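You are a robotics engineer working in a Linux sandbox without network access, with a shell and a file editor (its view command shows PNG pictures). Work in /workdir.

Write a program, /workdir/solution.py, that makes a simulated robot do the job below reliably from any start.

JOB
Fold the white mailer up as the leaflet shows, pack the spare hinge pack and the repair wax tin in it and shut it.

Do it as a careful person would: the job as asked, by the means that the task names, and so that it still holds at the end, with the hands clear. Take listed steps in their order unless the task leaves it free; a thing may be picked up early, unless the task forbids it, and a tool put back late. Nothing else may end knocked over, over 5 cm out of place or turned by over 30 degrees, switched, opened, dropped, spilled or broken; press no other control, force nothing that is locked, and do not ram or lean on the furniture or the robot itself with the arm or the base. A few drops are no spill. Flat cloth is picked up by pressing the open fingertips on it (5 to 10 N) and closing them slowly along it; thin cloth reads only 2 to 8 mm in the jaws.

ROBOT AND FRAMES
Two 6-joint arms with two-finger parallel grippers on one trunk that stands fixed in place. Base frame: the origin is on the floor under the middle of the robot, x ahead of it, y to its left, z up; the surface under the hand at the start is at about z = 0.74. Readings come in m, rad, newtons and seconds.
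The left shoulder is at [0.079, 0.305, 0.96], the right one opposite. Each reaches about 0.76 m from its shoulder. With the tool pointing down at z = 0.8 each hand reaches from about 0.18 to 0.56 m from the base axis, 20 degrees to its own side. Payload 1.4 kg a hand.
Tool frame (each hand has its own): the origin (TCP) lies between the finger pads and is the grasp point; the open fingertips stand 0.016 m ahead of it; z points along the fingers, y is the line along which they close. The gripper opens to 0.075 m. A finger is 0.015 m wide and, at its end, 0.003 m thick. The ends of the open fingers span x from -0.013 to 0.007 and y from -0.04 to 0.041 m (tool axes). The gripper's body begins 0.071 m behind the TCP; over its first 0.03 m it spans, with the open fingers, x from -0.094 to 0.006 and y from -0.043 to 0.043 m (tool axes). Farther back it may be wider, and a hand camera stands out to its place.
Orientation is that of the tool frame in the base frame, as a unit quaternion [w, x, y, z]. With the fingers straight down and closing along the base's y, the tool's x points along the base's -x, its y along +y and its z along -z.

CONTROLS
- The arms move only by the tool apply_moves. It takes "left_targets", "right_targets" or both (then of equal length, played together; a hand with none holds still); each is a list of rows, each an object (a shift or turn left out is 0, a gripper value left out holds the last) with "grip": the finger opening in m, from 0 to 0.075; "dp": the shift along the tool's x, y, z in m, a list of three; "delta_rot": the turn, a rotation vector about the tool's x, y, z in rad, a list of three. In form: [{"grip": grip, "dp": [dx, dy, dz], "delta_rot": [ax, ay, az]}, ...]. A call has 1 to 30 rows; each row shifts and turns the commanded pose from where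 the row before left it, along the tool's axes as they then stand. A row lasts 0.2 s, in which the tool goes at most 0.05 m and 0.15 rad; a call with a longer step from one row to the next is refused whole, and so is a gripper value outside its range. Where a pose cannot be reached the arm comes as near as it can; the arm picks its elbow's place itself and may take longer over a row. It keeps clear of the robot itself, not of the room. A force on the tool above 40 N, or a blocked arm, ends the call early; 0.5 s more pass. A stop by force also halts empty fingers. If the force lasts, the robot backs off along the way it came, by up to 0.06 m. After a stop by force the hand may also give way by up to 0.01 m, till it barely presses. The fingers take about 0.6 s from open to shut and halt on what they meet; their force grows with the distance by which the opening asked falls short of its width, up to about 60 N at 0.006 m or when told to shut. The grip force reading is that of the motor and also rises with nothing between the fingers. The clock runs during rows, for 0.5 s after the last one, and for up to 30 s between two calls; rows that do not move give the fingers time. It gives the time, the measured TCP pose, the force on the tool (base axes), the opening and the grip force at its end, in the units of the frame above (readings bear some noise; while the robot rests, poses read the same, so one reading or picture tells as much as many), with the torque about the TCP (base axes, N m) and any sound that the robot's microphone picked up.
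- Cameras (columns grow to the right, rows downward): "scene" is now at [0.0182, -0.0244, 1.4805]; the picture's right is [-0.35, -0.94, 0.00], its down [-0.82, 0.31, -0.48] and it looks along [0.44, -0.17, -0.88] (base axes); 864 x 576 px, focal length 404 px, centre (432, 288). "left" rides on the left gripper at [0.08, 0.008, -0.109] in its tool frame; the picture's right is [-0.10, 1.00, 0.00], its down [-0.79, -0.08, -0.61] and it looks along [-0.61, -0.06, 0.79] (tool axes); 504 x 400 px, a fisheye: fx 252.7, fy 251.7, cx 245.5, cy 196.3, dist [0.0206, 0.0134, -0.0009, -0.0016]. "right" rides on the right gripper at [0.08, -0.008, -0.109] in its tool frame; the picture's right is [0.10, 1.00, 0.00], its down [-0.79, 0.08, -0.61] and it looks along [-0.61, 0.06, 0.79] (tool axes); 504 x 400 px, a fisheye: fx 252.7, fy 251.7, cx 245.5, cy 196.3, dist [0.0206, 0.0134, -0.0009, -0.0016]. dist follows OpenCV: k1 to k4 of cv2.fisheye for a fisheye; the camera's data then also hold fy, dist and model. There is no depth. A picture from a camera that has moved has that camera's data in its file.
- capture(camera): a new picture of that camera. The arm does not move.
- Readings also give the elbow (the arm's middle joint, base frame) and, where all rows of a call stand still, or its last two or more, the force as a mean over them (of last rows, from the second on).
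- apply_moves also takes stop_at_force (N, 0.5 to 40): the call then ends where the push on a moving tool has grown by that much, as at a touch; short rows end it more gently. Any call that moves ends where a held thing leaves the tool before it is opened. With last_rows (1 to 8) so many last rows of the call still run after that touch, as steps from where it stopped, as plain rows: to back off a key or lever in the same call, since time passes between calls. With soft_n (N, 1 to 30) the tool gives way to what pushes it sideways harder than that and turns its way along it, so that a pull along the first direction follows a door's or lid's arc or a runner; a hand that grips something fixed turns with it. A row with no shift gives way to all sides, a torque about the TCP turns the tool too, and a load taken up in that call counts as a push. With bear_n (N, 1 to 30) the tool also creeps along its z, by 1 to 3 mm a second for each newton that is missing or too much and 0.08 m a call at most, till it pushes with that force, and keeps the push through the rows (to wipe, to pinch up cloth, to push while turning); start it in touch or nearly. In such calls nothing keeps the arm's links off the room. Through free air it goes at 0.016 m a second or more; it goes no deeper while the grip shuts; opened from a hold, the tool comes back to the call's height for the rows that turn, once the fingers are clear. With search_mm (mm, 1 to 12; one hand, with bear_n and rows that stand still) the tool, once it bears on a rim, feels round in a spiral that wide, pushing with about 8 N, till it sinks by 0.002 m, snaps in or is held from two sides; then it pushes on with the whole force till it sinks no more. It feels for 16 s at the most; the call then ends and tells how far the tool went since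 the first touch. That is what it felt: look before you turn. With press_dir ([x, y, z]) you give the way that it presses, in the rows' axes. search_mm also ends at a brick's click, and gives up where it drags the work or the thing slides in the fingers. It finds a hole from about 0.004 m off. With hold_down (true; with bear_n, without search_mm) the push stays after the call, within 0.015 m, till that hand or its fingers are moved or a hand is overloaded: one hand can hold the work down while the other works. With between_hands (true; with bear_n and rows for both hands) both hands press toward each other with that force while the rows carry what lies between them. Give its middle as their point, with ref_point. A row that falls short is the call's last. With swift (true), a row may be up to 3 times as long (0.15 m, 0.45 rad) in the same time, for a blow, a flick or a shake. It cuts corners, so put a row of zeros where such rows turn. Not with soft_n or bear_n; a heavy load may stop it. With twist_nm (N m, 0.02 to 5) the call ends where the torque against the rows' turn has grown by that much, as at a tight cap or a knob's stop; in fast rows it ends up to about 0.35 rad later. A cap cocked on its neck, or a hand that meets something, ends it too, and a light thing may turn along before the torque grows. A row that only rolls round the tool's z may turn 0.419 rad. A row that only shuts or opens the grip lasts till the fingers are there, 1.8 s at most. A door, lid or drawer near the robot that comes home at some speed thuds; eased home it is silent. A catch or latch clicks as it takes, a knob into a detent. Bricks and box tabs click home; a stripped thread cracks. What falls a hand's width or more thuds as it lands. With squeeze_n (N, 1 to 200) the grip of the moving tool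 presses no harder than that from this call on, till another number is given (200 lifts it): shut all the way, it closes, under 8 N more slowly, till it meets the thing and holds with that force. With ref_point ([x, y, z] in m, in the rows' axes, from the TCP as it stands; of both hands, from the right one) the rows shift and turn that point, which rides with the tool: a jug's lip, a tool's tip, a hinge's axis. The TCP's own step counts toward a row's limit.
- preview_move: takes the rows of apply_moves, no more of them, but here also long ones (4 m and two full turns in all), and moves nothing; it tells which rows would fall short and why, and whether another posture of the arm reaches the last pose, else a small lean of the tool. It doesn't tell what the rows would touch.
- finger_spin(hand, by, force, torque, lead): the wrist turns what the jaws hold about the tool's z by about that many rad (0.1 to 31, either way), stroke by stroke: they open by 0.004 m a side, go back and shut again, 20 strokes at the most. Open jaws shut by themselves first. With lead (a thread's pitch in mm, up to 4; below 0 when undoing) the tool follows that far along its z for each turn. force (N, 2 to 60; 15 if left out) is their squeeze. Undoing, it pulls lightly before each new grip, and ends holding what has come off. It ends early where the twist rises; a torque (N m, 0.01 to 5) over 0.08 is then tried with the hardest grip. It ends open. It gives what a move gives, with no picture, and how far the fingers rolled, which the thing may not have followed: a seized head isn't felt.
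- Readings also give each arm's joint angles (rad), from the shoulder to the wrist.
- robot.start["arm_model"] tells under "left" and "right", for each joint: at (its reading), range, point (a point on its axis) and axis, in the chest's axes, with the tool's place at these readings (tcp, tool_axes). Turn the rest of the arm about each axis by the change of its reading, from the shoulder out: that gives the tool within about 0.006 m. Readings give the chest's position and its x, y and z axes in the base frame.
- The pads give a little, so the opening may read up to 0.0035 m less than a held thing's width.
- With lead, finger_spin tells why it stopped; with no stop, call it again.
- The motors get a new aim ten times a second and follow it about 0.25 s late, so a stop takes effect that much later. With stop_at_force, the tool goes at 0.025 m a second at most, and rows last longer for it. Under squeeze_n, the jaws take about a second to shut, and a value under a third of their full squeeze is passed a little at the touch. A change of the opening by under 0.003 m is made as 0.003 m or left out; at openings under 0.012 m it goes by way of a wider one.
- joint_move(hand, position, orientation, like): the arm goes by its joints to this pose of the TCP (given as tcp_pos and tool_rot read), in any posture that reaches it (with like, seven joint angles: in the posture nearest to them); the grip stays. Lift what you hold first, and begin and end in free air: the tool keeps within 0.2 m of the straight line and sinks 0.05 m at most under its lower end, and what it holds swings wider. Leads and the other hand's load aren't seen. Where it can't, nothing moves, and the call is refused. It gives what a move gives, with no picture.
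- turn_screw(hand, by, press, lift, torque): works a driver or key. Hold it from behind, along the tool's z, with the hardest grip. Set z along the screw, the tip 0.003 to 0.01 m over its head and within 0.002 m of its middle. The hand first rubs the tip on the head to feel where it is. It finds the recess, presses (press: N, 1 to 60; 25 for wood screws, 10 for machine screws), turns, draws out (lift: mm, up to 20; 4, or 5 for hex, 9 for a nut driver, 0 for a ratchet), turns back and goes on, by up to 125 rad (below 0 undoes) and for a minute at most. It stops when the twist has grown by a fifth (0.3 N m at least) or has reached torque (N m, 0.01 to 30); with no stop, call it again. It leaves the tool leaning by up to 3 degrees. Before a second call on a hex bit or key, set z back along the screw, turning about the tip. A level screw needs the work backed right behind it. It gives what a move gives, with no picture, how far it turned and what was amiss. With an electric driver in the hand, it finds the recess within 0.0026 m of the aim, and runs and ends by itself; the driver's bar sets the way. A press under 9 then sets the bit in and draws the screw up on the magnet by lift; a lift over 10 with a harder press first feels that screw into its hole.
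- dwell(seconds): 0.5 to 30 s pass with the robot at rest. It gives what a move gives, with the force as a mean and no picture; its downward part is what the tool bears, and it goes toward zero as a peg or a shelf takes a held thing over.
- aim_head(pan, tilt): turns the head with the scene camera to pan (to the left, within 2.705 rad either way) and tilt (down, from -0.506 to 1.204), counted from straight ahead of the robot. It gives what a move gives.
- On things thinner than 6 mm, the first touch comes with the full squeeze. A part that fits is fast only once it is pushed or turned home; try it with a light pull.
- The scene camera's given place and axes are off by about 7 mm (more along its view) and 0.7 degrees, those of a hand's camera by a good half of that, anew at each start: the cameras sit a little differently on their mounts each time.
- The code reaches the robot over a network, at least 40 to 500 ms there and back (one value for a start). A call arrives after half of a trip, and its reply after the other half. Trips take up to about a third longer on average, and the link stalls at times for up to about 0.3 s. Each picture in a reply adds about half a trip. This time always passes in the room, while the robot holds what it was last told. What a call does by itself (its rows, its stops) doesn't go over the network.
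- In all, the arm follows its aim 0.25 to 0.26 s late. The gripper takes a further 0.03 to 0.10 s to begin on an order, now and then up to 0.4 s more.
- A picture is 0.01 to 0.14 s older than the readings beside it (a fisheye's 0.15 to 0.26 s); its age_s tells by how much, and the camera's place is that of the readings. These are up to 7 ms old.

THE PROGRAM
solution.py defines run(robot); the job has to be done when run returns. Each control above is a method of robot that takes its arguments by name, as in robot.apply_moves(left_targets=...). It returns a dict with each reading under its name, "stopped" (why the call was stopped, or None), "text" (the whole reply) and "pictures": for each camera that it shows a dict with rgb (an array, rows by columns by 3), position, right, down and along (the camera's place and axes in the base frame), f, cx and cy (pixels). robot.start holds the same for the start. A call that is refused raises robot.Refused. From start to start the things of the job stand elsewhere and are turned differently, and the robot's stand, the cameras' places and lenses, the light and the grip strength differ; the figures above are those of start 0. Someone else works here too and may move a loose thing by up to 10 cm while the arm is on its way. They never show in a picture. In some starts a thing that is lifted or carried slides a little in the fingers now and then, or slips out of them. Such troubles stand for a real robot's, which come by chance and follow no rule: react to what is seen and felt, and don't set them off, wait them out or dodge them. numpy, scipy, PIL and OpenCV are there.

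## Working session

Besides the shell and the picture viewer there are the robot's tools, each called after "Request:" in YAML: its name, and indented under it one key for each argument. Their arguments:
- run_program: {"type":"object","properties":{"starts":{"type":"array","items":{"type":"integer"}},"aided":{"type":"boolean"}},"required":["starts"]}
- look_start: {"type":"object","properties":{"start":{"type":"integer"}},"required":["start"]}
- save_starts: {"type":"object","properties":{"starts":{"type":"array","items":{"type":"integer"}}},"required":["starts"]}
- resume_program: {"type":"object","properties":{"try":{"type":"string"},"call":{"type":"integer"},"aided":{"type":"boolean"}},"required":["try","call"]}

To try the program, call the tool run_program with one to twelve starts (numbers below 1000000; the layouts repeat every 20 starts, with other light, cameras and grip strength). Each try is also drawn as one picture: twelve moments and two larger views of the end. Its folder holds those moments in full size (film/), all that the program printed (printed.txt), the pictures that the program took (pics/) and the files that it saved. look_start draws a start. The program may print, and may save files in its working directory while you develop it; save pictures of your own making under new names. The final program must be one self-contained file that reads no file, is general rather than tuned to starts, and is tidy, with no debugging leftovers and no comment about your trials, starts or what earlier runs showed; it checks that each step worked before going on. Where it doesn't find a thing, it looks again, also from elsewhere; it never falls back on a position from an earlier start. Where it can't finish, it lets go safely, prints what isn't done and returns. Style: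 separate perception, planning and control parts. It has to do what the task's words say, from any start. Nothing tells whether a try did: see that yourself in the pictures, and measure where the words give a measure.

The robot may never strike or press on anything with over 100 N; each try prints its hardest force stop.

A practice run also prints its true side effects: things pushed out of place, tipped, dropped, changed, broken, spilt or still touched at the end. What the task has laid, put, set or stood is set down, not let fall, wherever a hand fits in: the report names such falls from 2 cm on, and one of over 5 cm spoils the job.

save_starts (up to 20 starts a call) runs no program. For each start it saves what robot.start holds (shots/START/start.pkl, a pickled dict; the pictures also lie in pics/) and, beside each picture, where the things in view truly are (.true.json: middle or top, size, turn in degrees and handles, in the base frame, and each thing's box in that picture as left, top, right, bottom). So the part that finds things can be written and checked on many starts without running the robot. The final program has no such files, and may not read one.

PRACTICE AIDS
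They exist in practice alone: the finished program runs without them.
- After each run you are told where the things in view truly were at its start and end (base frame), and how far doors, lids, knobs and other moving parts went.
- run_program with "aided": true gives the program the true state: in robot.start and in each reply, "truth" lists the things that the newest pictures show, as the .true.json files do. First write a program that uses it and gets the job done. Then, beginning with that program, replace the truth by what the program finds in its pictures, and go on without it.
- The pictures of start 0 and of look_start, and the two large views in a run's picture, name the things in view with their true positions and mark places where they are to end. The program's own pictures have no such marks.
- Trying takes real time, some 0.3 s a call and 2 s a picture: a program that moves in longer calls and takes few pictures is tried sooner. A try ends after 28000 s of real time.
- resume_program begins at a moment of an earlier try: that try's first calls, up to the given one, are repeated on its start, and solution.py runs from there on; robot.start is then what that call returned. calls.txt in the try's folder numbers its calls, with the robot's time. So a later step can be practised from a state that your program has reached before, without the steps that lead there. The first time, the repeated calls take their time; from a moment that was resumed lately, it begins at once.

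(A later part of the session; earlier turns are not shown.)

```bash
cd /workdir && ls && wc -l src/*.py && cat build.sh p.sh full.py hx.py
```

```text
__pycache__
body.py
build.sh
ctl.py
dev.py
dry.py
fit.py
full.py
hx.py
last.sh
lib.py
mc.py
mock.py
mont.py
old
p.sh
pics
plot.py
po.py
q.sh
runs
scan.py
shots
solution.py
src
start0
t5.py
t6.py
tmp
  110 src/a_geometry.py
   79 src/b_arm.py
  121 src/c_mailer.py
  195 src/d_perception.py
  121 src/d_watch.py
  253 src/e_control.py
  133 src/f_planning.py
  312 src/f_plans.py
  337 src/g_job.py
 1661 total
cat /workdir/src/[a-z]_*.py > /workdir/lib.py
for d in $(./last.sh ${1:-1}); do echo "== $d"; tr -s ' ' < $d/printed.txt; done
import sys; sys.path.insert(0,'/workdir')
from hx import *
@guard
def run(robot):
    stages(new(robot))
"""dev harness: truth, logs, checkpoints"""
import pickle, sys, traceback, time, os
import lib
from lib import *
np.set_printoptions(precision=3,suppress=True,linewidth=220)
S=dict(n=0,truth={},job=None,stage=0,film=False,t=0)
TRUE={'front':'front wall','back':'back wall','lid':'lid','tuck':'tuck flap'}
for s in SIDES: TRUE.update({f'{s}_{a}':f'{s} {b}' for a,b in (('front_ear','front ear'),('back_ear','back ear'),('outer','outer wall'),('top','wall top'),('inner','inner wall'),('wing','lid wing'))})
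ABB={n:(''.join(w[0] for w in n.split('_')) if '_' in n else n[0].upper()) for n in PANELS}; ABB['base']='O'
def tr(*a):
    with open('trace.txt','a') as f: print(*a,file=f)
def say(*a): print(*a); tr(*a)
_call=Body.call
def call(self,control,**kw):
    try: r=_call(self,control,**kw)
    finally: S['n']+=1
    if control=='capture':
        S['truth'].update({t['name'].replace('white mailer ',''):dict(t,n=S['n']) for t in r.get('truth',[])}); S['shot']=r['pictures'][kw['camera']]
    if 'left_tcp_pos' in r:
        S['last']=r; S['t']=r.get('time_s',0)
        for l in r['text'].split('\n'):
            if l.strip() and not l.startswith(('time_s','left_','right_','chest','head pan','left joints allow','right joints allow')): say('  !',S['n'],l[:200])
    return r
Body.call=call
def save(name,**more):
    j=S['job']; pickle.dump(dict(S['shot'],truth=dict(S['truth']),n=S['n'],head=j.head,mailer=j.mailer,folds=dict(j.folds),**more),open(name+'.pkl','wb'))
def fresh(): return {k:S['truth'][v]['now'] for k,v in TRUE.items() if v in S['truth'] and S['truth'][v]['n']>=S['n']-1}
def where():
    m=S['truth'].get('white mailer')
    return f"@{m['centre'][0]*1000:.0f},{m['centre'][1]*1000:.0f},{m['centre'][2]*1000:.0f},{m['yaw']:.0f}"+(f" tilt{m['tilt']}" if m.get('tilt') else '') if m else ''
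_observe=Job.observe
def observe(self,*guesses,**changed):
    before=dict(self.folds); place=self.mailer; t=time.process_time(); r=_observe(self,*guesses,**changed); T=fresh()
    save('o%04d'%S['n'],before=before,place=place,changed=changed,guesses=guesses,locked=list(self.locked),blind=np.packbits(self.watch.blind))
    show=[k for k,a in self.folds.items() if k in changed or abs(a-T.get(k,a))>4 or abs(a-before[k])>3]
    m=S['truth'].get('white mailer'); p=self.mailer
    say(f"   see {p[0,3]*1000:.0f},{p[1,3]*1000:.0f},{np.degrees(yaw_of(p)):.0f}"+(f"({(p[0,3]-m['centre'][0])*1000:.0f},{(p[1,3]-m['centre'][1])*1000:.0f},{np.degrees(yaw_of(p))-m['yaw']:.0f})" if m else ''),f'm{r*100:.0f}',
        ' '.join(f"{ABB[k]}{self.folds[k]:.0f}"+(f"({T[k]:.0f})" if k in T and abs(T[k]-self.folds[k])>1.5 else '' if k in T else '?') for k in show))
    return r
Job.observe=observe
def name_of(plan):
    if plan.__name__!='<lambda>': return plan.__name__
    names=list(plan.__code__.co_names)+[c.cell_contents.__name__ if callable(c.cell_contents) else str(c.cell_contents) for c in plan.__closure__ or () if callable(c.cell_contents) or isinstance(c.cell_contents,(str,int))]
    return ' '.join(names)
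def ckpt(job):
    r=job.body.robot; job.body.robot=None; pickle.dump((job,S['n'],S['truth'],S['stage']),open(f"ck{S['n']}.pkl",'wb')); job.body.robot=r
_work=Job.work
def work(self,side,plan,*a,**k):
    ckpt(self); say(S['n'],side[0],name_of(plan)); return _work(self,side,plan,*a,**k)
Job.work=work
_pack=Job.pack
def pack(self,thing):
    ckpt(self); say(S['n'],'pack',thing.hand)
    try: _pack(self,thing)
    finally:
        t=S['truth'].get(thing.name)
        if t: say('   at',np.round(Site(self.mailer).local(np.array(t['centre']))),t['yaw'],t.get('tilt'))
Job.pack=pack
def state(job,h):
    hand=job.hands[h]; R=job.mailer[:3,:3].T; i=lambda v:','.join(str(int(round(x))) for x in v); site=Site(job.mailer,h)
    J=hand.arm.levers(hand.goal,hand.at); load=np.linalg.solve(J.T@(J/STIFFNESS[:,None]),J.T@hand.load)
    return f"{h[0]}[{i(site.local(hand.tip()))}] m[{i(R@hand.miss()*1000*site.mirror)}] P[{i(R@(hand.push+load)*site.mirror)}] F[{i(R@S['last'][h+'_wrist_force']*site.mirror)}] w{hand.width*1000:.1f}"
def snap(job):
    if not S['film']: return ''
    job.body.picture('scene'); save('f%04d'%S['n']); return ' '.join(f'{ABB[k]}{a:.0f}' for k,a in fresh().items() if abs(a-job.folds[k])>2.5)+' '+where()
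_play=Body.play
def play(self,name,moves):
    for i,m in enumerate(moves):
        try: _play(self,name,[m])
        finally:
            if S['job'].mailer is not None and not m.aims[0].effort: tr('     ',S['n'],f'm{i}',state(S['job'],name),snap(S['job']) if S['job'].watch else '')
Body.play=play
_labour=Body.labour
def labour(self,name,aim):
    _labour(self,name,aim); tr('       ',S['n'],state(S['job'],name),snap(S['job']))
Body.labour=labour
def load(robot,run,n):
    job,S['n'],S['truth'],S['stage']=pickle.load(open(f'/workdir/runs/{run}/ck{n}.pkl','rb')); job.body.robot=robot; S['job']=job; return job
def new(robot):
    S['job']=Job(robot); return S['job']
def stages(job,first=None,last=99):
    first=S['stage'] if first is None else first
    for i,(name,stage) in enumerate(job.stages()):
        if first<=i<=last: S['stage']=i; stage()
    say('END',S['n'],f"t{S['t']:.0f}",' '.join(f'{ABB[k]}{a:.0f}' for k,a in fresh().items()),where())
def guard(f):
    def run(robot):
        try: f(robot)
        except Trouble as e: say('TROUBLE',S['n'],e)
        except Exception: print(traceback.format_exc(chain=False)[-700:])
        print(' '*3000)
    return run
```

```bash
cd /workdir && cat src/g_job.py
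```

```text
# ----------------------------------------------------------------------- job

class Job:
    def __init__(self, robot):
        self.body = Body(robot)
        self.hands = self.body.hands
        self.head = self.watch = self.mailer = None
        self.folds = dict.fromkeys(PANELS, 0.0)
        self.locked = ["base"]

    # Coming and going

    def go(self, posture_angles, *names):
        self.body.move({name: posture(self.hands[name].arm, posture_angles, None) for name in names}, pace=0.045)

    def park(self, *names):
        self.go(PARKED, *names)
        for name in names:
            self.body.anchor(name)

    def back_off(self, name):
        """Let a hand relax, first sideways and then upward, let go, and draw it back along its fingers."""
        hand = self.hands[name]
        here = Aim(hand.tip(), hand.arm.true_tool(hand.goal)[:3, :3], hand.at)
        grip = min(hand.width + 0.016, 0.075) if hand.width > hand.grip + 0.001 else None
        for distance in (0.08, 0.05, 0.02):
            away = here.moved(behind(here, distance))
            if hand.arm.readings_for(away.tool) is not None:
                break
        self.body.move({name: [here.moved(0, push=hand.push * UP), here, here.moved(0, grip=grip), away]}, pace=0.015, squeeze_n=200)

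    def retire(self, name, *postures):
        """Bring a hand from its work to its parking place."""
        for step in (lambda: self.back_off(name), *(lambda q=q: self.go(q, name) for q in postures)):
            try:
                step()
            except Trouble as trouble:
                print(f"on the way back, {trouble}")
        self.park(name)

    def site(self, side):
        return Site(self.mailer, side, self.folds)

    def work(self, side, plan, hold=None):
        """One hand follows a plan while the other holds the mailer; then both leave. Tells whether it ran through."""
        plans, busy = [(OTHER[side], hold)] * (hold is not None) + [(side, plan)], []
        try:
            for name, make in plans:
                moves = make(self.site(name))
                busy.insert(0, name)
                self.go(READY, name)
                self.body.play(name, moves)
            return True
        except Trouble as trouble:
            print(trouble)
            return False
        finally:
            for name in busy:
                self.retire(name, READY)

    # Looking

    def look(self):
        picture = self.body.picture("scene")
        if self.head is not None:
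            picture.place = self.head
        return picture

    def look_from(self, name):
        hand, picture = self.hands[name], self.body.picture(name)
        picture.place = hand.tool() @ inverse(hand.arm.tool(hand.q)) @ picture.place @ nudge(hand.arm.errors[12:])
        return picture

    def find_blank(self):
        for _ in range(2):
            found = locate_blank(self.look())
            if found:
                self.mailer = found[0]
                return found[1]
            self.park(*SIDES)
        raise Trouble("the flat mailer isn't in sight")

    def survey(self):
        """Use the flat blank as a gauge for the head camera and for both arms."""
        for _ in range(3):
            self.head = self.find_blank()
            blank, good = self.mailer, True
            for name, hand in self.hands.items():
                views = []
                for q in LOOKOUTS:
                    self.body.move({name: posture(hand.arm, q)}, pace=0.045, wait=2)
                    views.append(HandView(self.body.picture(name), hand.q, hand.ways))
                self.park(name)
                good &= calibrate_arm(hand.arm, views, blank) >= 5
            self.find_blank()
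            if good and np.abs(difference(blank, self.mailer)).max() < 0.004:
                return
        raise Trouble("the arms could not be gauged against the flat mailer")

    def find(self, thing):
        for _ in range(2):
            found = find_thing(self.look(), thing)
            if found is not None:
                return found
            self.park(*SIDES)
        raise Trouble(f"the {thing.name} isn't in sight")

    def observe(self, *guesses, **loose):
        """See where the mailer is and how it is folded; guesses name folds that may have changed, loose their ranges."""
        free = [name for name in self.folds if name not in self.locked]
        guesses = [{**self.folds, **guess} for guess in (*guesses, {})]
        self.mailer, self.folds, matched = self.watch.observe(self.look(), self.mailer, guesses, loose, free)
        return matched

    # Making room

    def slide(self, name, start, end, force):
        """Press a fingertip on something and draw it over the bench."""
        hand, way = self.hands[name], unit(end - start)
        first, last = (from_above(hand.arm, point) for point in (start, end))
        if first is None or last is None:
            raise Trouble(f"{np.round(start, 3)} is out of reach")
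        pull = force * (0.6 * way - UP)
        self.body.play(name, press(first, force, UP * 0.04) + [Move([first.moved(0, push=pull), last.moved(0, push=pull)], pace=0.012)])
        for _ in range(2):
            short = np.clip((end - hand.tip()) @ way, 0, 0.02)
            if short > 0.003:
                last = last.moved(way * short, push=pull)
                self.body.move({name: last}, pace=0.012, wait=1)
        self.retire(name)

    def swing_blank(self, angle):
        name, aims = plan_swing({name: hand.arm for name, hand in self.hands.items()}, self.mailer, angle)
        back = unit(aims[-2].point - aims[-1].point) * 0.008
        self.body.play(name, arrive(aims[0], UP * 0.04) + [Move([aims[0].moved(0, push=-2 * UP)] + aims[1:], pace=0.012),
                                                           Move([aims[-1].moved(back, push=np.zeros(3))], wait=0)])
        self.retire(name)

    def set_aside(self, thing):
        """Slide a thing out of the blank's way, to where its hand can take it later."""
        spot = np.array([0.41, -0.43 * SIDES[thing.hand], BENCH])
        for _ in range(4):
            place = self.find(thing)[:3, 3]
            if np.abs(place - spot).max() < 0.035:
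                return
            self.slide(thing.hand, place + UP * thing.size[2], spot + UP * thing.size[2], 5)
        raise Trouble(f"the {thing.name} could not be moved aside")

    def square_blank(self):
        """Slide and turn the flat blank until it lies before the robot with its lid pointing away."""
        for _ in range(30):
            self.find_blank()
            middle, angle = carry(self.mailer, BLANK_MIDDLE), wrap(yaw_of(FRONT_PLACE) - yaw_of(self.mailer))
            straight = abs(angle) < 0.05
            spot = carry(FRONT_PLACE, BLANK_MIDDLE) if abs(angle) < 0.3 else TURNING_SPOT
            if np.linalg.norm(middle - spot) > (0.009 if straight else 0.022):
                self.slide("right" if middle[1] < 0 else "left", middle + UP * CARD / 1000, spot + UP * CARD / 1000, 14)
            elif not straight:
                self.swing_blank(angle)
            else:
                return
        raise Trouble("the flat mailer could not be brought into place")

    def prepare(self):
        self.body.call("aim_head", pan=0, tilt=1.1)
        self.park(*SIDES)
        self.survey()
        first = self.mailer
        for thing in (PACK, TIN):
            self.set_aside(thing)
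        self.square_blank()
        if np.linalg.norm(carry(first, BLANK_MIDDLE) - carry(self.mailer, BLANK_MIDDLE)) > 0.1:
            self.survey()
        self.watch = Watch(self.look(), self.mailer)
        self.observe()

    # Folding

    def keep_in_place(self, target):
        """Take the mailer by its front wall to the target if it stands off it."""
        for _ in range(3):
            off = difference(target, self.mailer)
            if np.linalg.norm(off[:2]) < 0.012 and abs(off[5]) < 0.08:
                return
            self.work("left", lambda site: hold_front_wall(site, target))
            self.observe(front=(60, 105))
        raise Trouble("the mailer could not be brought into place")

    def stand_wall(self, wall):
        ear = f"right_{wall}_ear"
        lift_hold = {"front": hold_flat((40, 25), lean(-25, 0), 20), "back": hold_flat((35, 5), lean(-25, 15), 18)}[wall]
        push_hold = {"front": hold_flat((92, 16), lean(-35, 0), 25), "back": hold_flat((195, 20), lean(-25, 0), 25, -Y)}[wall]
        push = {"front": push_front_wall, "back": push_back_wall}[wall]
        guesses = [{"base": 0, wall: angle} for angle in (86, 50, 20, 0)]
        guesses += [{"base": angle, wall: angle} for angle in range(8, 36, 3) if wall == "back"]
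        top, pushed = 154, False
        for _ in range(8):
            angle = self.folds[wall]
            if angle > 83:
                return
            if angle < 9:
                self.work("right", lambda site: lift_wall(site, wall), lift_hold)
            else:
                if pushed and angle < 70:
                    self.work("right", lambda site: flatten_ear(site, wall, angle, 50), lift_hold)
                top, pushed = min(top + 5 * (angle > 70), 164), True
                self.work("right", lambda site: push(site, top), push_hold)
            self.observe(*guesses, **{wall: (0, 110)}, **{f"{side}_{wall}_ear": (-60, 30) for side in SIDES if pushed})
        raise Trouble(f"the {wall} wall doesn't stand")

    def fold_ear(self, side, wall):
        ear, push = f"{side}_{wall}_ear", {"front": push_front_ear, "back": push_back_ear}[wall]
        for top in (168, 172, 176):
            self.keep_in_place(BOX_PLACE)
            self.work(side, lambda site: push(site, top), hold_front_wall)
            self.observe({ear: 93}, back=(60, 100), **{ear: (-45, 125)})
            if self.folds[ear] > 80:
                return
        raise Trouble(f"the {side} {wall} ear doesn't stay in")

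    def straighten_back(self, side):
        for _ in range(2):
            if self.folds["back"] < 83:
                self.work(side, straighten_back_wall)
                self.observe({"back": 86}, back=(60, 100))

    def fold_side(self, side):
        outer, top, inner = (f"{side}_{part}" for part in ("outer", "top", "inner"))
        hold, clicks = hold_floor((45, 0), lean(-10, 26)), self.body.clicks
        for _ in range(7):
            if self.folds[outer] > 80:
                break
            self.keep_in_place(BOX_PLACE)
            self.straighten_back(side)
            if self.folds[outer] < 9:
                self.work(side, lift_side, hold)
                self.observe({outer: 14}, **{outer: (0, 45)})
            else:
                self.work(side, roll_side, hold)
                self.observe({outer: 90, top: 84, inner: 96}, {outer: 52, top: 55, inner: 50},
                             **{outer: (0, 90), top: (0, 90), inner: (0, 105)})
        else:
            raise Trouble(f"the {side} side doesn't stay rolled")
        self.folds.update({name: 90.0 for name in (outer, top, inner, f"{side}_front_ear", f"{side}_back_ear")})
        self.locked += [outer, top, inner, f"{side}_front_ear", f"{side}_back_ear"]
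        for _ in range(3):
            self.work(side, seat_side)
            self.observe()
            if self.body.clicks - clicks >= 2:
                return
            self.work(side, lock_side)
        raise Trouble(f"the {side} side's tabs didn't click home")

    # Packing

    def in_box(self, thing):
        place = find_thing(self.look(), thing, BENCH + CARD / 1000, self.mailer[:3, 3])
        return place is not None and np.all(np.abs(self.site("right").local(place[:3, 3])[:2]) < (85, 50))

    def pack(self, thing):
        name = thing.hand
        for _ in range(4):
            self.keep_in_place(BOX_PLACE)
            place = self.find(thing)
            try:
                for _ in range(3):
                    around = grasp(self.hands[name].arm, place, thing)
                    self.body.move({name: around.moved(UP * 0.05, free=True)}, pace=0.04, wait=2)
                    before, place = place, find_thing(self.look_from(name), thing, near=place[:3, 3])
                    if place is None:
                        raise Trouble(f"the {thing.name} is no longer under the hand")
                    if np.linalg.norm(place[:3, 3] - before[:3, 3]) < 0.012:
                        self.body.play(name, put_in(self.site(name), grasp(self.hands[name].arm, before, thing), thing))
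                        break
            except Trouble as trouble:
                print(trouble)
            self.retire(name, READY)
            self.observe()
            if self.in_box(thing):
                return
        raise Trouble(f"the {thing.name} isn't in the mailer")

    # Shutting

    def fold_wing(self, side):
        wing = side + "_wing"
        for top in (170, 174, 177):
            if self.folds[wing] > 86:
                return
            self.keep_in_place(BOX_PLACE)
            self.work(side, lambda site: push_wing(site, top), hold_floor((0, -15), lean(-14, 24)))
            self.observe({wing: 93}, **{wing: (-10, 125)})
        if self.folds[wing] <= 86:
            raise Trouble(f"the lid's {side} wing doesn't stay in")

    def fold_tuck(self):
        for top in (83, 85, 90):
            self.keep_in_place(BOX_PLACE)
            self.work("right", lambda site: bend_tuck(site, top), hold_side_wall)
            self.observe({"tuck": 45}, tuck=(-10, 80))
            if self.folds["tuck"] > 35:
                return
        raise Trouble("the tuck flap doesn't stay bent")

    def shut(self):
        for side in ("left", "right"):
            self.fold_wing(side)
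        self.fold_tuck()
        self.keep_in_place(BOX_PLACE)
        self.work("right", shut_lid, hold_side_wall)
        self.observe({"lid": 91, "tuck": 98}, {"lid": 45, "tuck": 55}, lid=(0, 96), tuck=(30, 110))
        if self.folds["lid"] < 86:
            raise Trouble("the lid isn't shut")

    def stages(self):
        yield "laying the blank out", self.prepare
        yield "standing the front wall up", lambda: self.stand_wall("front")
        yield "standing the back wall up", lambda: (self.keep_in_place(BACK_PLACE), self.stand_wall("back"))
        for side in SIDES:
            for wall in ("back", "front"):
                yield f"folding the {side} {wall} ear in", lambda: self.fold_ear(side, wall)
        for side in SIDES:
            yield f"rolling the {side} side", lambda: self.fold_side(side)
        for thing in (PACK, TIN):
            yield f"packing the {thing.name}", lambda: self.pack(thing)
        yield "shutting the lid", self.shut


def run(robot):
    job = Job(robot)
    for name, stage in job.stages():
        try:
            stage()
        except Trouble as trouble:
            print(f"Not done, from {name} on: {trouble}")
            return
    print("The mailer is folded, packed and shut.")
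```

```bash
cd /workdir && cat src/f_planning.py src/f_plans.py
```

```text
# ------------------------------------------------------------------ planning

FRONT_PLACE = on_bench(0.376, 0.04, np.radians(-88))
BACK_PLACE = on_bench(0.355, 0, np.radians(-98))
BOX_PLACE = on_bench(0.39, 0, -np.pi / 2)
TURNING_SPOT = np.array([0.39, 0, BENCH])
GYRATION = 0.157
PARKED = (-0.9, 0, 1.9, 1.2, 1.57, 0)
READY = (0.4, 0, 1.9, 1.2, 1.57, 0)
LOOKOUTS = ((0.0, 0.9, 1.4, 1.3, 1.0, 1.1), (0.0, 0.3, 2.5, 0.1, 0.7, 1.7), (1.0, 0.9, 1.2, 1.3, 1.4, 0.5),
            (0.4, 0.5, 2.1, 1.1, 0.9, -1.7), (0.1, 0.8, 1.2, 1.0, 0.9, -1.3), (0.9, 0.3, 2.4, -0.1, 2.2, -1.0),
            (0.4, 0.1, 2.5, -0.2, 2.1, -0.2), (1.0, 0.7, 1.8, -0.1, 2.3, 1.4))
CARD_IN_JAWS = (0.0012, 0.005)
ramp = np.interp


class Site:
    """One side of the mailer, for making aims in its frame (mm). The left side is mirrored into a right one."""

    def __init__(self, mailer, side="right", folds=None):
        self.mailer, self.side, self.mirror = mailer, side, np.array([SIDES[side], 1, 1])
        self.folds = {name.removeprefix(side + "_"): angle for name, angle in (folds or {}).items()}

    def panel(self, name, **folds):
        """A panel's pose, with some folds other than they are now."""
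        def full(part):
            return part if part in PANELS else "right_" + part

        now = {part: angle for part, angle in self.folds.items() if not part.startswith((OTHER[self.side], "base"))}
        return panel_poses({full(part): angle for part, angle in {**now, **folds}.items()})[full(name)]

    def way(self, vector):
        return self.mailer[:3, :3] @ (self.mirror * vector)

    def shift(self, *millimetres):
        return self.way(millimetres) / 1000

    def point(self, millimetres):
        return self.mailer[:3, 3] + self.shift(*millimetres)

    def local(self, point):
        return carry(inverse(self.mailer), point) * self.mirror * 1000

    def aim(self, point, along, camera, push=(0, 0, 0), grip=0.0, finger=None, effort=0):
        """The fingertips point 'along' with the camera toward 'camera'.

        With 'finger', the point is the inner edge of the open fingertip that lies that way.
        """
        rotation, at = axes(self.way(along), self.way(camera)), TIP.copy()
        if finger is not None:
            at[1] = np.sign(rotation[:, 1] @ self.way(finger)) * grip / 2
        return Aim(self.point(point), rotation, at, self.way(push), grip, effort=effort)

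    def aim_on(self, panel, point, along, camera, **more):
        """An aim that is fixed to a panel."""
        return self.aim(carry(panel, point), panel[:3, :3] @ along, panel[:3, :3] @ camera, **more)


def lean(x=0, y=0):
    """Downward, and by these degrees toward +x and +y."""
    return unit([np.tan(np.radians(x)), np.tan(np.radians(y)), -1])


def degrees_between(first, last, step):
    return np.linspace(first, last, 1 + max(1, int(np.ceil(abs(last - first) / step))))


def arrive(aim, offset):
    """From free air, by way of a point at this offset, to just short of an aim."""
    loose = replace(aim, push=np.zeros(3), effort=0)
    return [Move([loose.moved(offset, free=True)], pace=0.04, wait=0),
            Move([loose.moved(unit(offset) * 0.008)], pace=0.012, settle=True)]


def behind(aim, distance):
    return -aim.rotation[:, 2] * distance


def press(aim, force, offset):
    return arrive(aim, offset) + [Move([aim, aim.moved(0, push=-force * UP)], slack=0.02)]


def posture(arm, q, grip=0.0):
    tool = arm.true_tool(np.array(q))
    return Aim(carry(tool, TIP), tool[:3, :3], grip=grip, free=True)


def from_above(arm, point):
    """An aim for the shut fingers at a point, leaning outward as the reach demands, or None beyond the reach."""
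    out = (point - arm.shoulder) * [1, 1, 0]
    lean, out = 200 * max(0, np.linalg.norm(out) - 0.45), unit(out)
    # At a great lean the camera must be beside the fingers, or it would meet the bench.
    aim = Aim(point, axes(out * sin(lean) - UP * cos(lean), -out if lean < 36 else np.cross(out, UP) * arm.sign), grip=0.0)
    return aim if all(arm.readings_for(aim.moved(UP * z).tool, 0.08) is not None for z in (0, 0.045)) else None


def edge_stroke(arm, blank, edge, outward, angle):
    """Aims for a fingertip on the bench that draws an edge of the flat blank round, and the turn that they give.

    The stroke never leads away from the robot: pushed that way, the soft arm digs its fingers in.
    """
    middle, way = carry(blank, BLANK_MIDDLE), np.sign(angle)
    lever = np.cross(outward, edge - middle)[2]
    if way * lever < 0.1:
        return [], 0
    pivot = middle + np.cross(outward, UP) * GYRATION ** 2 / lever
    aims, reached = [], 0
    for swept in np.r_[-way * 0.045, np.linspace(0, angle, 2 + int(abs(angle) / 0.06))]:
        spin = turn(UP * swept)
        point, normal = pivot + spin @ (edge - pivot), spin @ outward
        heading, drift = unit(way * np.cross(UP, point - pivot)), pivot + spin @ (middle - pivot) - TURNING_SPOT
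        aim, out = from_above(arm, point), (point - arm.shoulder) * [1, 1, 0]
        if (aim is None or point[0] < 0.27 or np.linalg.norm(out) > 0.62 or heading @ unit(out) > 0.1
                or np.linalg.norm(drift) > 0.09):
            break
        half_finger = np.abs(normal @ aim.rotation) @ [0.01, 0.003, 0]
        aims.append(aim.moved(normal * half_finger, push=2 * heading - 2 * UP))
        reached = abs(swept) if len(aims) > 1 else 0
    return aims, reached


def plan_swing(arms, blank, angle):
    """The hand and the stroke that turn the flat blank by as much of the angle as can be done at once."""
    name = "left" if angle > 0 else "right"
    edges = [((220, 63), (0, 1)), ((225, -62), (0, -1)), ((93, 288), (1, 0)), ((153.5, 222), (1, 0)),
             ((168, -100), (1, 0)), ((130, -129), (0.08, -1)), ((155, 121), (0.49, 0.87)), ((135, 159), (0.79, -0.61))]
    sites = [Site(blank, side) for side in SIDES]
    aims, reached = max((edge_stroke(arms[name], blank, site.point((*edge, 0)), site.way((*outward, 0)), angle)
                         for edge, outward in edges for site in sites), key=lambda stroke: stroke[1])
    if not reached:
        raise Trouble("no edge of the flat mailer can be drawn round")
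    return name, aims


# Holding the mailer down

def hold_flat(point, along, force, camera=(0.4, -1, 0)):
    return lambda site: press(site.aim((*point, CARD), along, camera), force, UP * 0.09)


def hold_floor(point, along):
    """A fingertip on the floor of the box, between its walls."""
    def plan(site):
        aim = site.aim((*point, CARD), along, -Y)
        return press(aim, 20, behind(aim, 0.1))
    return plan


def hold_side_wall(site):
    aim = site.aim((105.5, -12, 68), lean(-32, 14), -Y)
    return press(aim, 22, behind(aim, 0.06))


def hold_front_wall(site, target=None):
    """Pinch the front wall and stand it upright; with a target, first take the mailer there by it."""
    def on_wall(where, angle, grip=0.0, force=0):
        return where.aim(carry(where.panel("front", front=angle), (62, -108, CARD / 2)), lean(-25, 0), X, -force * UP, grip)

    now = site.folds["front"]
    around, upright = on_wall(site, now, 0.035), max(now, 89)
    moves = arrive(around, UP * 0.06) + [Move([around, on_wall(site, now)], wait=3, jaws=CARD_IN_JAWS)]
    if target is not None:
        there = Site(target, site.side)
        moves += [Move([on_wall(where, now).moved(UP * 0.003) for where in (site, there)], pace=0.006, settle=True)]
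        site = there
    return moves + [Move([on_wall(site, now), on_wall(site, upright, force=6)])]


# The front and back walls

def pry(site, crease, edge, y, top, tilts):
    """Press one open finger against a flat flap's cut edge and take the edge up along its arc."""
    def at(x, z, push=(0, 0, 0), angle=0):
        return site.aim((x, y, z), lean(-10, ramp(angle, [5, 35], tilts)), -Y, push, 0.07, X)

    def on_arc(angle, radius=edge - crease):
        out, up = X * cos(angle) + UP * sin(angle), UP * cos(angle) - X * sin(angle)
        x, _, z = out * radius
        return at(crease + x, 1 + z, 1.2 * up - out * ramp(angle, [22, 35, 60], [5, 3.5, 2]), angle)

    first, last = at(edge + 6, 0), replace(on_arc(top), push=np.zeros(3))
    arc = [on_arc(angle) for angle in (3, 6, 10, 15, 20, *degrees_between(30, top, 13))]
    return arrive(first, UP * 0.04) + [
        Move([first, first.moved(0, push=-2.5 * UP)], pace=0.005),
        Move([at(edge, 0, (-5, 0, -2))], pace=0.004), Move([at(edge, 0.5, (-5, 0, 0))], pace=0.004),
        Move(arc, pace=0.008),
        Move([last.moved(site.shift(3, 0, 12)), last.moved(site.shift(55, 0, 6))], pace=0.012)]


def lift_wall(site, wall):
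    """Raise the flat front or back wall a little, with its ear for a handle."""
    ear, way = wall + "_ear", {"front": -1, "back": 1}[wall]
    bend, slant, top, tilt = {"front": (55, 10, 38, -10), "back": (50, 15, 66, 0)}[wall]

    def on_ear(angle, x, grip=0.0, ear_angle=bend):
        panel = site.panel(ear, **{wall: angle, ear: ear_angle})
        return site.aim_on(panel, (x, 107 * way, CARD / 2), (-cos(slant), -sin(slant), 0), -Y, grip=grip)

    now = max(site.folds[wall], 0)
    return pry(site, 104.8, 168, 92 * way, 68, (tilt, tilt)) + [
        Move([on_ear(now, 175, 0.05, 38), on_ear(now, 150, 0.04, 40), on_ear(now, 135, 0.03, 45), on_ear(now, 133, 0.012)]),
        Move([on_ear(now, 133)], wait=3, jaws=CARD_IN_JAWS),
        Move([on_ear(angle, 133) for angle in degrees_between(now, top, 13)], pace=0.008),
        Move([on_ear(0.55 * top, 133), on_ear(0.5 * top, 133, 0.02, 45), on_ear(0.45 * top, 180, 0.04, 38),
              on_ear(0.45 * top, 200, 0.02, 50)], pace=0.008),
        *flatten_ear(site, wall, 0.43 * top, 35)[1:]]


def flatten_ear(site, wall, angle, bend):
    """Press an ear back in line with its wall, or it would stop the wall at upright."""
    ear, way = wall + "_ear", {"front": -1, "back": 1}[wall]

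    def on_ear(ear_angle, force=0):
        point = carry(site.panel(ear, **{wall: angle, ear: ear_angle}), (148, 80 * way, CARD))
        return site.aim(point, lean(-25, min(8 * way, 0)), -Y, -force * UP)

    above = on_ear(bend).moved(UP * 0.03)
    return [Move([above.moved(UP * 0.03, free=True)], pace=0.04),
            Move([above, on_ear(bend), on_ear(15), on_ear(0, 1), on_ear(10).moved(UP * 0.03)], pace=0.012)]


def push_front_wall(site, top):
    """Get a fingertip under the raised front wall and fold it over to 'top', for it springs back."""
    def on_wall(angle, share=1.0, effort=0):
        panel = site.panel("front", front=angle)
        point = carry(panel, (-25, -ramp(angle, [15, 60], [129, 121]), ramp(angle, [15, 30, 60, 90], [-11, -10, -5, 0])))
        push = panel[:3, :3] @ [0, ramp(angle, [15, 45, 70], [4, 2.5, 0]), ramp(angle, [15, 30], [2.3, 4.5])]
        return site.aim(point, lean(-22, 15), (1, -0.1, 0), push * share, 0.07, -Y, effort)

    start = max(15, site.folds["front"] - 8)
    first = on_wall(start, 0).moved(site.shift(0, -9, 0))
    return arrive(first, UP * 0.05) + [
        Move([first]), Move([on_wall(start)], pace=0.008),
        Move([on_wall(angle) for angle in degrees_between(start, 90, 13)[1:]], pace=0.008, slack=0.025),
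        Move([on_wall(angle, effort=9) for angle in (102, 114, 126, 138, top - 6, top)]),
        Move([on_wall(130, 0.5), on_wall(100, 0), on_wall(70, 0), on_wall(70, 0).moved(UP * 0.03)])]


def push_back_wall(site, top):
    """Reach in behind the raised lid from the side and fold the back wall over to 'top'."""
    def on_wall(angle, share=1.0, aside=0, effort=0):
        panel, y = site.panel("back", back=angle), ramp(angle, [30, 80, 130], [222, 205, 128])
        point = carry(panel, (ramp(angle, [15, 30, 60, 130], [135, 130, 105, 85]) + aside, y,
                              ramp(angle, [30, 60, 120, 150], [-15, -20, -8, -3])))
        dip = ramp(angle, [30, 90, 150], [18, 25, 45])
        along = (-cos(dip), np.tan(np.radians(ramp(angle, [30, 75], [15, 0]))), -sin(dip))
        return site.aim(point, along, -Y, panel[:3, 2] * share * ramp(angle, [30, 60, 150], [0, 200, 280]) / (y - 66), effort=effort)

    start = np.clip(site.folds["back"] - 6, 20, 65)
    over = [angle for angle in (95, 110, 122, 134, 144) if angle < top - 4] + [top]
    return [Move([on_wall(max(start, 30), 0, 80).moved(0, free=True)], pace=0.04, wait=0),
            Move([on_wall(start, 0, 50), on_wall(start, 0)], pace=0.012),
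            Move([on_wall(angle) for angle in degrees_between(start, 80, 15)[1:]], pace=0.012, slack=0.03),
            Move([on_wall(angle, effort=9) for angle in over]),
            Move([on_wall(min(top, 130), 0.5), on_wall(min(top, 105), 0), on_wall(75, 0), on_wall(70, 0, 60)], pace=0.012)]


# The ears and the sides

def push_front_ear(site, top):
    def on_ear(angle, share=1):
        panel = site.panel("front_ear", front=max(site.folds["front"], 89), front_ear=angle)
        point = carry(panel, (ramp(angle, [30, 150], [150, 147]), -102.4, -5))
        return site.aim(point, lean(ramp(angle, [0, 90], [-8, -25]), 0), X, panel[:3, 2] * share * ramp(angle, [0, 160], [1.2, 2]))

    now = min(site.folds["front_ear"], 85)
    first = on_ear(now - 22, 0)
    return arrive(first, UP * 0.06) + [
        Move([first, *map(on_ear, degrees_between(now, 150, 18))], wait=2, slack=0.03),
        Move([on_ear(160), on_ear(top)], wait=2),
        Move([on_ear(angle, 0) for angle in (150, 120, 90, 65)] + [on_ear(65, 0).moved(UP * 0.04)], pace=0.015)]


def push_back_ear(site, top):
    """The finger comes in under the lid's wing and pushes low, where it tilts the back wall least."""
    def on_ear(angle, share=1):
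        panel = site.panel("back_ear", back_ear=angle)
        point = carry(panel, (ramp(angle, [0, 90], [155, 150]), 80.4, ramp(angle, [90, 150], [-8, -3])))
        along = lean(ramp(angle, [30, 80, 130], [-46, -34, -18]), ramp(angle, [0, 60, 130], [-3, 24, 32]))
        camera = (ramp(angle, [45, 130], [0, 1]), ramp(angle, [45, 130], [-1, -0.2]), 0)
        return site.aim(point, along, camera, panel[:3, 2] * share * ramp(angle, [0, 160], [1.2, 2]))

    now = min(site.folds["back_ear"], 85)
    first = on_ear(now - 18, 0)
    outside = first.moved(behind(first, 0.07))
    return [Move([outside.moved(site.shift(30, -120 * cos(max(now, 0)), 30), free=True), outside], pace=0.04, wait=0),
            Move([first], settle=True),
            Move([on_ear(angle) for angle in degrees_between(now, 150, 17)], wait=2, slack=0.03),
            Move([on_ear(160), on_ear(top)], wait=2),
            Move([on_ear(angle, 0) for angle in (150, 120, 90, 65)], pace=0.015)]


def straighten_back_wall(site):
    """Take the back wall by its ear and stand it upright."""
    def on_ear(wall, ear, grip=0.0, force=0):
        aim = site.aim_on(site.panel("back_ear", back=wall, back_ear=ear), (152, 108, CARD / 2), (-sin(38), -cos(38), 0), X, grip=grip)
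        return aim.moved(0, push=-force * UP)

    wall, ear = site.folds["back"], site.folds["back_ear"]
    around = on_ear(wall, ear, 0.035)
    return arrive(around, behind(around, 0.07)) + [
        Move([around, on_ear(wall, ear)], wait=3, jaws=CARD_IN_JAWS),
        Move([on_ear((wall + 91) / 2, 91), on_ear(91, 90), on_ear(91, 90, force=8)], pace=0.006)]


def lift_side(site):
    return pry(site, 108.3, 244.3, 0, 50, (5, 22))


def roll_side(site):
    """Stand the raised side flap up and roll its inner wall over the ears, ending astride the wall."""
    def on_flap(outer, rolled=0, share=1, grip=0.07):
        top = min(0.9 * rolled, 95)
        panel = site.panel("inner", outer=outer, top=top, inner=rolled - top)
        point = carry(panel, (ramp(outer + rolled, [20, 60, 200, 240], [232, 226, 226, 236]), -5, ramp(rolled, [0, 70], [-6, 0])))
        if rolled >= 90:
            grip = min(grip, (ramp(rolled, [90, 108, 125, 180], [124, 116, 112, 111]) - point[0]) / 1000)
        push = (panel[:3, 2] * (ramp(rolled, [0, 80, 110, 150], [3, 3.5, 3, 0]) if rolled else 1.5)
                - X * ramp(rolled, [40, 80, 110, 130], [0, 1.5, 1.5, 0]))
        along = lean(ramp(outer + rolled, [20, 90, 150], [-40, -8, 0]), ramp(outer, [20, 60], [12, 28]))
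        return site.aim(point, along, -Y, push * share, grip, -X)

    def rising(outer, share=1):
        return on_flap(outer, 0, share, ramp(outer, [45, 80], [0, 0.07]))

    start = min(site.folds["outer"] - 1, 70)
    first = rising(start, 0)
    outside = first.moved(site.shift(40, 0, 0))
    return arrive(outside, UP * 0.06) + [
        Move([outside, first], pace=0.015),
        Move([rising(outer) for outer in degrees_between(start, 90, 13)[1:]]),
        *(Move([on_flap(90, rolled) for rolled in stretch], pace=0.008, slack=0.027)
          for stretch in ((15, 30, 45, 60, 75, 90), (105, 120), (135, 150))),
        *(Move([site.aim((110, -5, 15), lean(0, 28), -Y, grip=grip, finger=X)], pace=0.004) for grip in (0.03, 0.018)),
        *lock_side(site)[3:]]


def lock_side(site):
    """Pinch a rolled side lightly and draw it down, so that its tabs drop into their slots."""
    def astride(grip, z, force=0):
        return site.aim((105.3, -5, z), lean(0, 28), -Y, -force * UP, grip)

    return arrive(astride(0.03, 75), UP * 0.025) + [
        Move([astride(0.03, 17)], slack=0.02),
        Move([astride(0, 17)], wait=4, squeeze=12),
        Move([astride(0, 15, 18)], pace=0.005, wait=2, squeeze=12),
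        Move([astride(0, 15)], squeeze=12), Move([astride(0.03, 15)], wait=2)]


def seat_side(site):
    aim = site.aim((104, -8, 70), lean(0, 14), X, grip=0.03)
    return press(aim, 20, behind(aim, 0.05))


# Packing

def grasp(arm, place, thing):
    """Open fingers low on both sides of a thing, leaning as they will in the box."""
    out = unit((place[:3, 3] - arm.shoulder) * [1, 1, 0])
    way = out if thing is TIN else place[:3, 0] * np.sign(place[:3, 0] @ out)
    return Aim(place[:3, 3] + UP * 0.007 + way * 0.005, axes(way * sin(28) - UP * cos(28), -way), grip=0.075)


def put_in(site, around, thing):
    """Take a thing from the bench, past the lid's wing, and set it down on its side of the box."""
    def over(point, force=0, grip=0.0):
        return site.aim(point, lean(0, 28), -Y, -force * UP, grip)

    def holding(aims, **more):
        return Move(aims, squeeze=12, carrying=True, jaws=(thing.size[1] - 0.006, thing.size[1] + 0.004), **more)

    held = around.moved(0, grip=0.0)
    return [Move([around.moved(UP * 0.025)], pace=0.012, settle=True), Move([around], slack=0.008),
            holding([held], wait=5), holding([held.moved(UP * 0.025)], pace=0.012),
            holding([over((230, -20, 35)), over((190, -20, 98)), over((38, -10, 98)), over((38, 10, 85))], pace=0.02, settle=True),
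            holding([over((38, 10, 20))], slack=0.015), holding([over((38, 10, 10), 2)], pace=0.005, slack=0.012),
            Move([over((38, 10, 10), grip=0.063)], wait=3), Move([over((38, 10, 40), grip=0.063)], pace=0.015)]


# The lid

def push_wing(site, top):
    """One finger takes the wing round while the other comes to back the lid."""
    def on_wing(angle, share=1):
        lid, panel = site.panel("lid"), site.panel("wing", wing=angle)
        point = carry(panel, (ramp(angle, [0, 90], [144, 141]), 192, ramp(angle, [0, 70], [-6, 0])))
        before_lid = (point - carry(lid, (97, 192, 0))) @ lid[:3, 2]
        grip = ramp(angle, [20, 70], [0, 70]) if angle < 90 else min(70, before_lid + ramp(angle, [90, 110, 130], [16, 8, 2]))
        return site.aim(point, lid[:3, :3] @ [-cos(41), -sin(41), ramp(angle, [0, 60], [0.15, 0])], UP,
                        panel[:3, 2] * share * ramp(angle, [0, 110, 150], [2.5, 2, 0]), grip / 1000, -Y)

    now = min(site.folds["wing"], 85)
    first, last = on_wing(now - 15, 0), on_wing(80, 0)
    return [Move([first.moved(site.shift(90, -80 * cos(now), 30), free=True), first.moved(site.shift(60, 0, 20))], pace=0.03, wait=0),
            Move([first], pace=0.015, settle=True),
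            Move([on_wing(angle) for angle in degrees_between(now, 105, 15)], pace=0.008, slack=0.03),
            Move([on_wing(angle) for angle in (120, 135, 150)], pace=0.008),
            Move([on_wing(160), on_wing(top)], pace=0.004, wait=2),
            Move([on_wing(140, 0), on_wing(110, 0), last, last.moved(site.shift(40, -15, 20))], pace=0.015)]


def bend_tuck(site, top):
    """Pinch the tuck flap by its corner and turn it about its crease."""
    slant, now = 63, site.folds["tuck"]

    def on_tuck(angle, grip=0.0, short=0):
        point = (66 + short * sin(slant), 293 + short * cos(slant), CARD / 2)
        return site.aim_on(site.panel("tuck", tuck=angle), point, (-sin(slant), -cos(slant), 0), (-cos(slant), sin(slant), 0), grip=grip)

    rest = 0.55 * top
    return [Move([on_tuck(now, 0.05, 90).moved(0, free=True), on_tuck(now, 0.05, 20), on_tuck(now, 0.05)], pace=0.03, settle=True),
            Move([on_tuck(now)], wait=3, jaws=CARD_IN_JAWS),
            Move([on_tuck(angle) for angle in degrees_between(now, top, 15)], pace=0.008),
            Move([on_tuck(rest + 18), on_tuck(rest + 2), on_tuck(rest, 0.035), on_tuck(rest, 0.035, 40)], pace=0.012)]


def shut_lid(site):
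    """The open fingers fork over lid and tuck flap, steer the flap in behind the front wall and press the lid home."""
    now = site.folds["tuck"]

    def fork(lid, tuck, tilt, off=0, effort=6):
        folds = dict(back=ramp(lid, [0, 15], [site.folds["back"], 91]), lid=lid, tuck=tuck)
        panel, point = site.panel("lid", **folds), carry(site.panel("tuck", **folds), (-10, 303, -1 - off))
        across, slant = Y * cos(tilt) + UP * sin(tilt), ramp(lid, [0, 50], [32, 22])
        grip = min(72, (carry(panel, (0, 200, -1)) - point) @ panel[:3, 2] / (across @ panel[:3, 2])) if lid > 20 else 72
        push = (0, ramp(lid, [20, 45, 57], [-0.8, 1, 3]), ramp(lid, [0, 45], [-1.5, -2])) if effort else (0, 0, 0)
        return site.aim(point, np.cross(across, X) * cos(slant) - X * sin(slant), X, push, grip / 1000, -Y, effort)

    first = fork(0, now, 0, off=15, effort=0)
    way = ((5, now + 5, 0), (18, now + 10, 0), (32, now / 2 + 37, 0), (42, 66, 2), (48, 75, 7), (52, 86, 13),
           (54, 98, 20), (56, 110, 26), (60, 111, 27), (64, 111, 28), (68, 110, 28))
    return [Move([first.moved(site.shift(100, -20, 50), free=True), first.moved(UP * 0.03), first], pace=0.03),
            Move([fork(*step) for step in way], slack=0.012),
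            *press_lid(site, 68)[2:]]


def press_lid(site, start):
    def on_lid(angle, force):
        point = carry(site.panel("lid", back=90, lid=angle), (-10, 232, -1))
        return site.aim(point, lean(-22, ramp(angle, [68, 78, 90], [20, 10, 5])), X, -force * UP, 0.072, Y)

    return arrive(on_lid(start, 0), UP * 0.04) + [
        Move([on_lid(max(angle, start), force)], pace=0.006) for angle, force in ((start, 3), (78, 4), (90, 5), (92, 12), (92, 0))]
```

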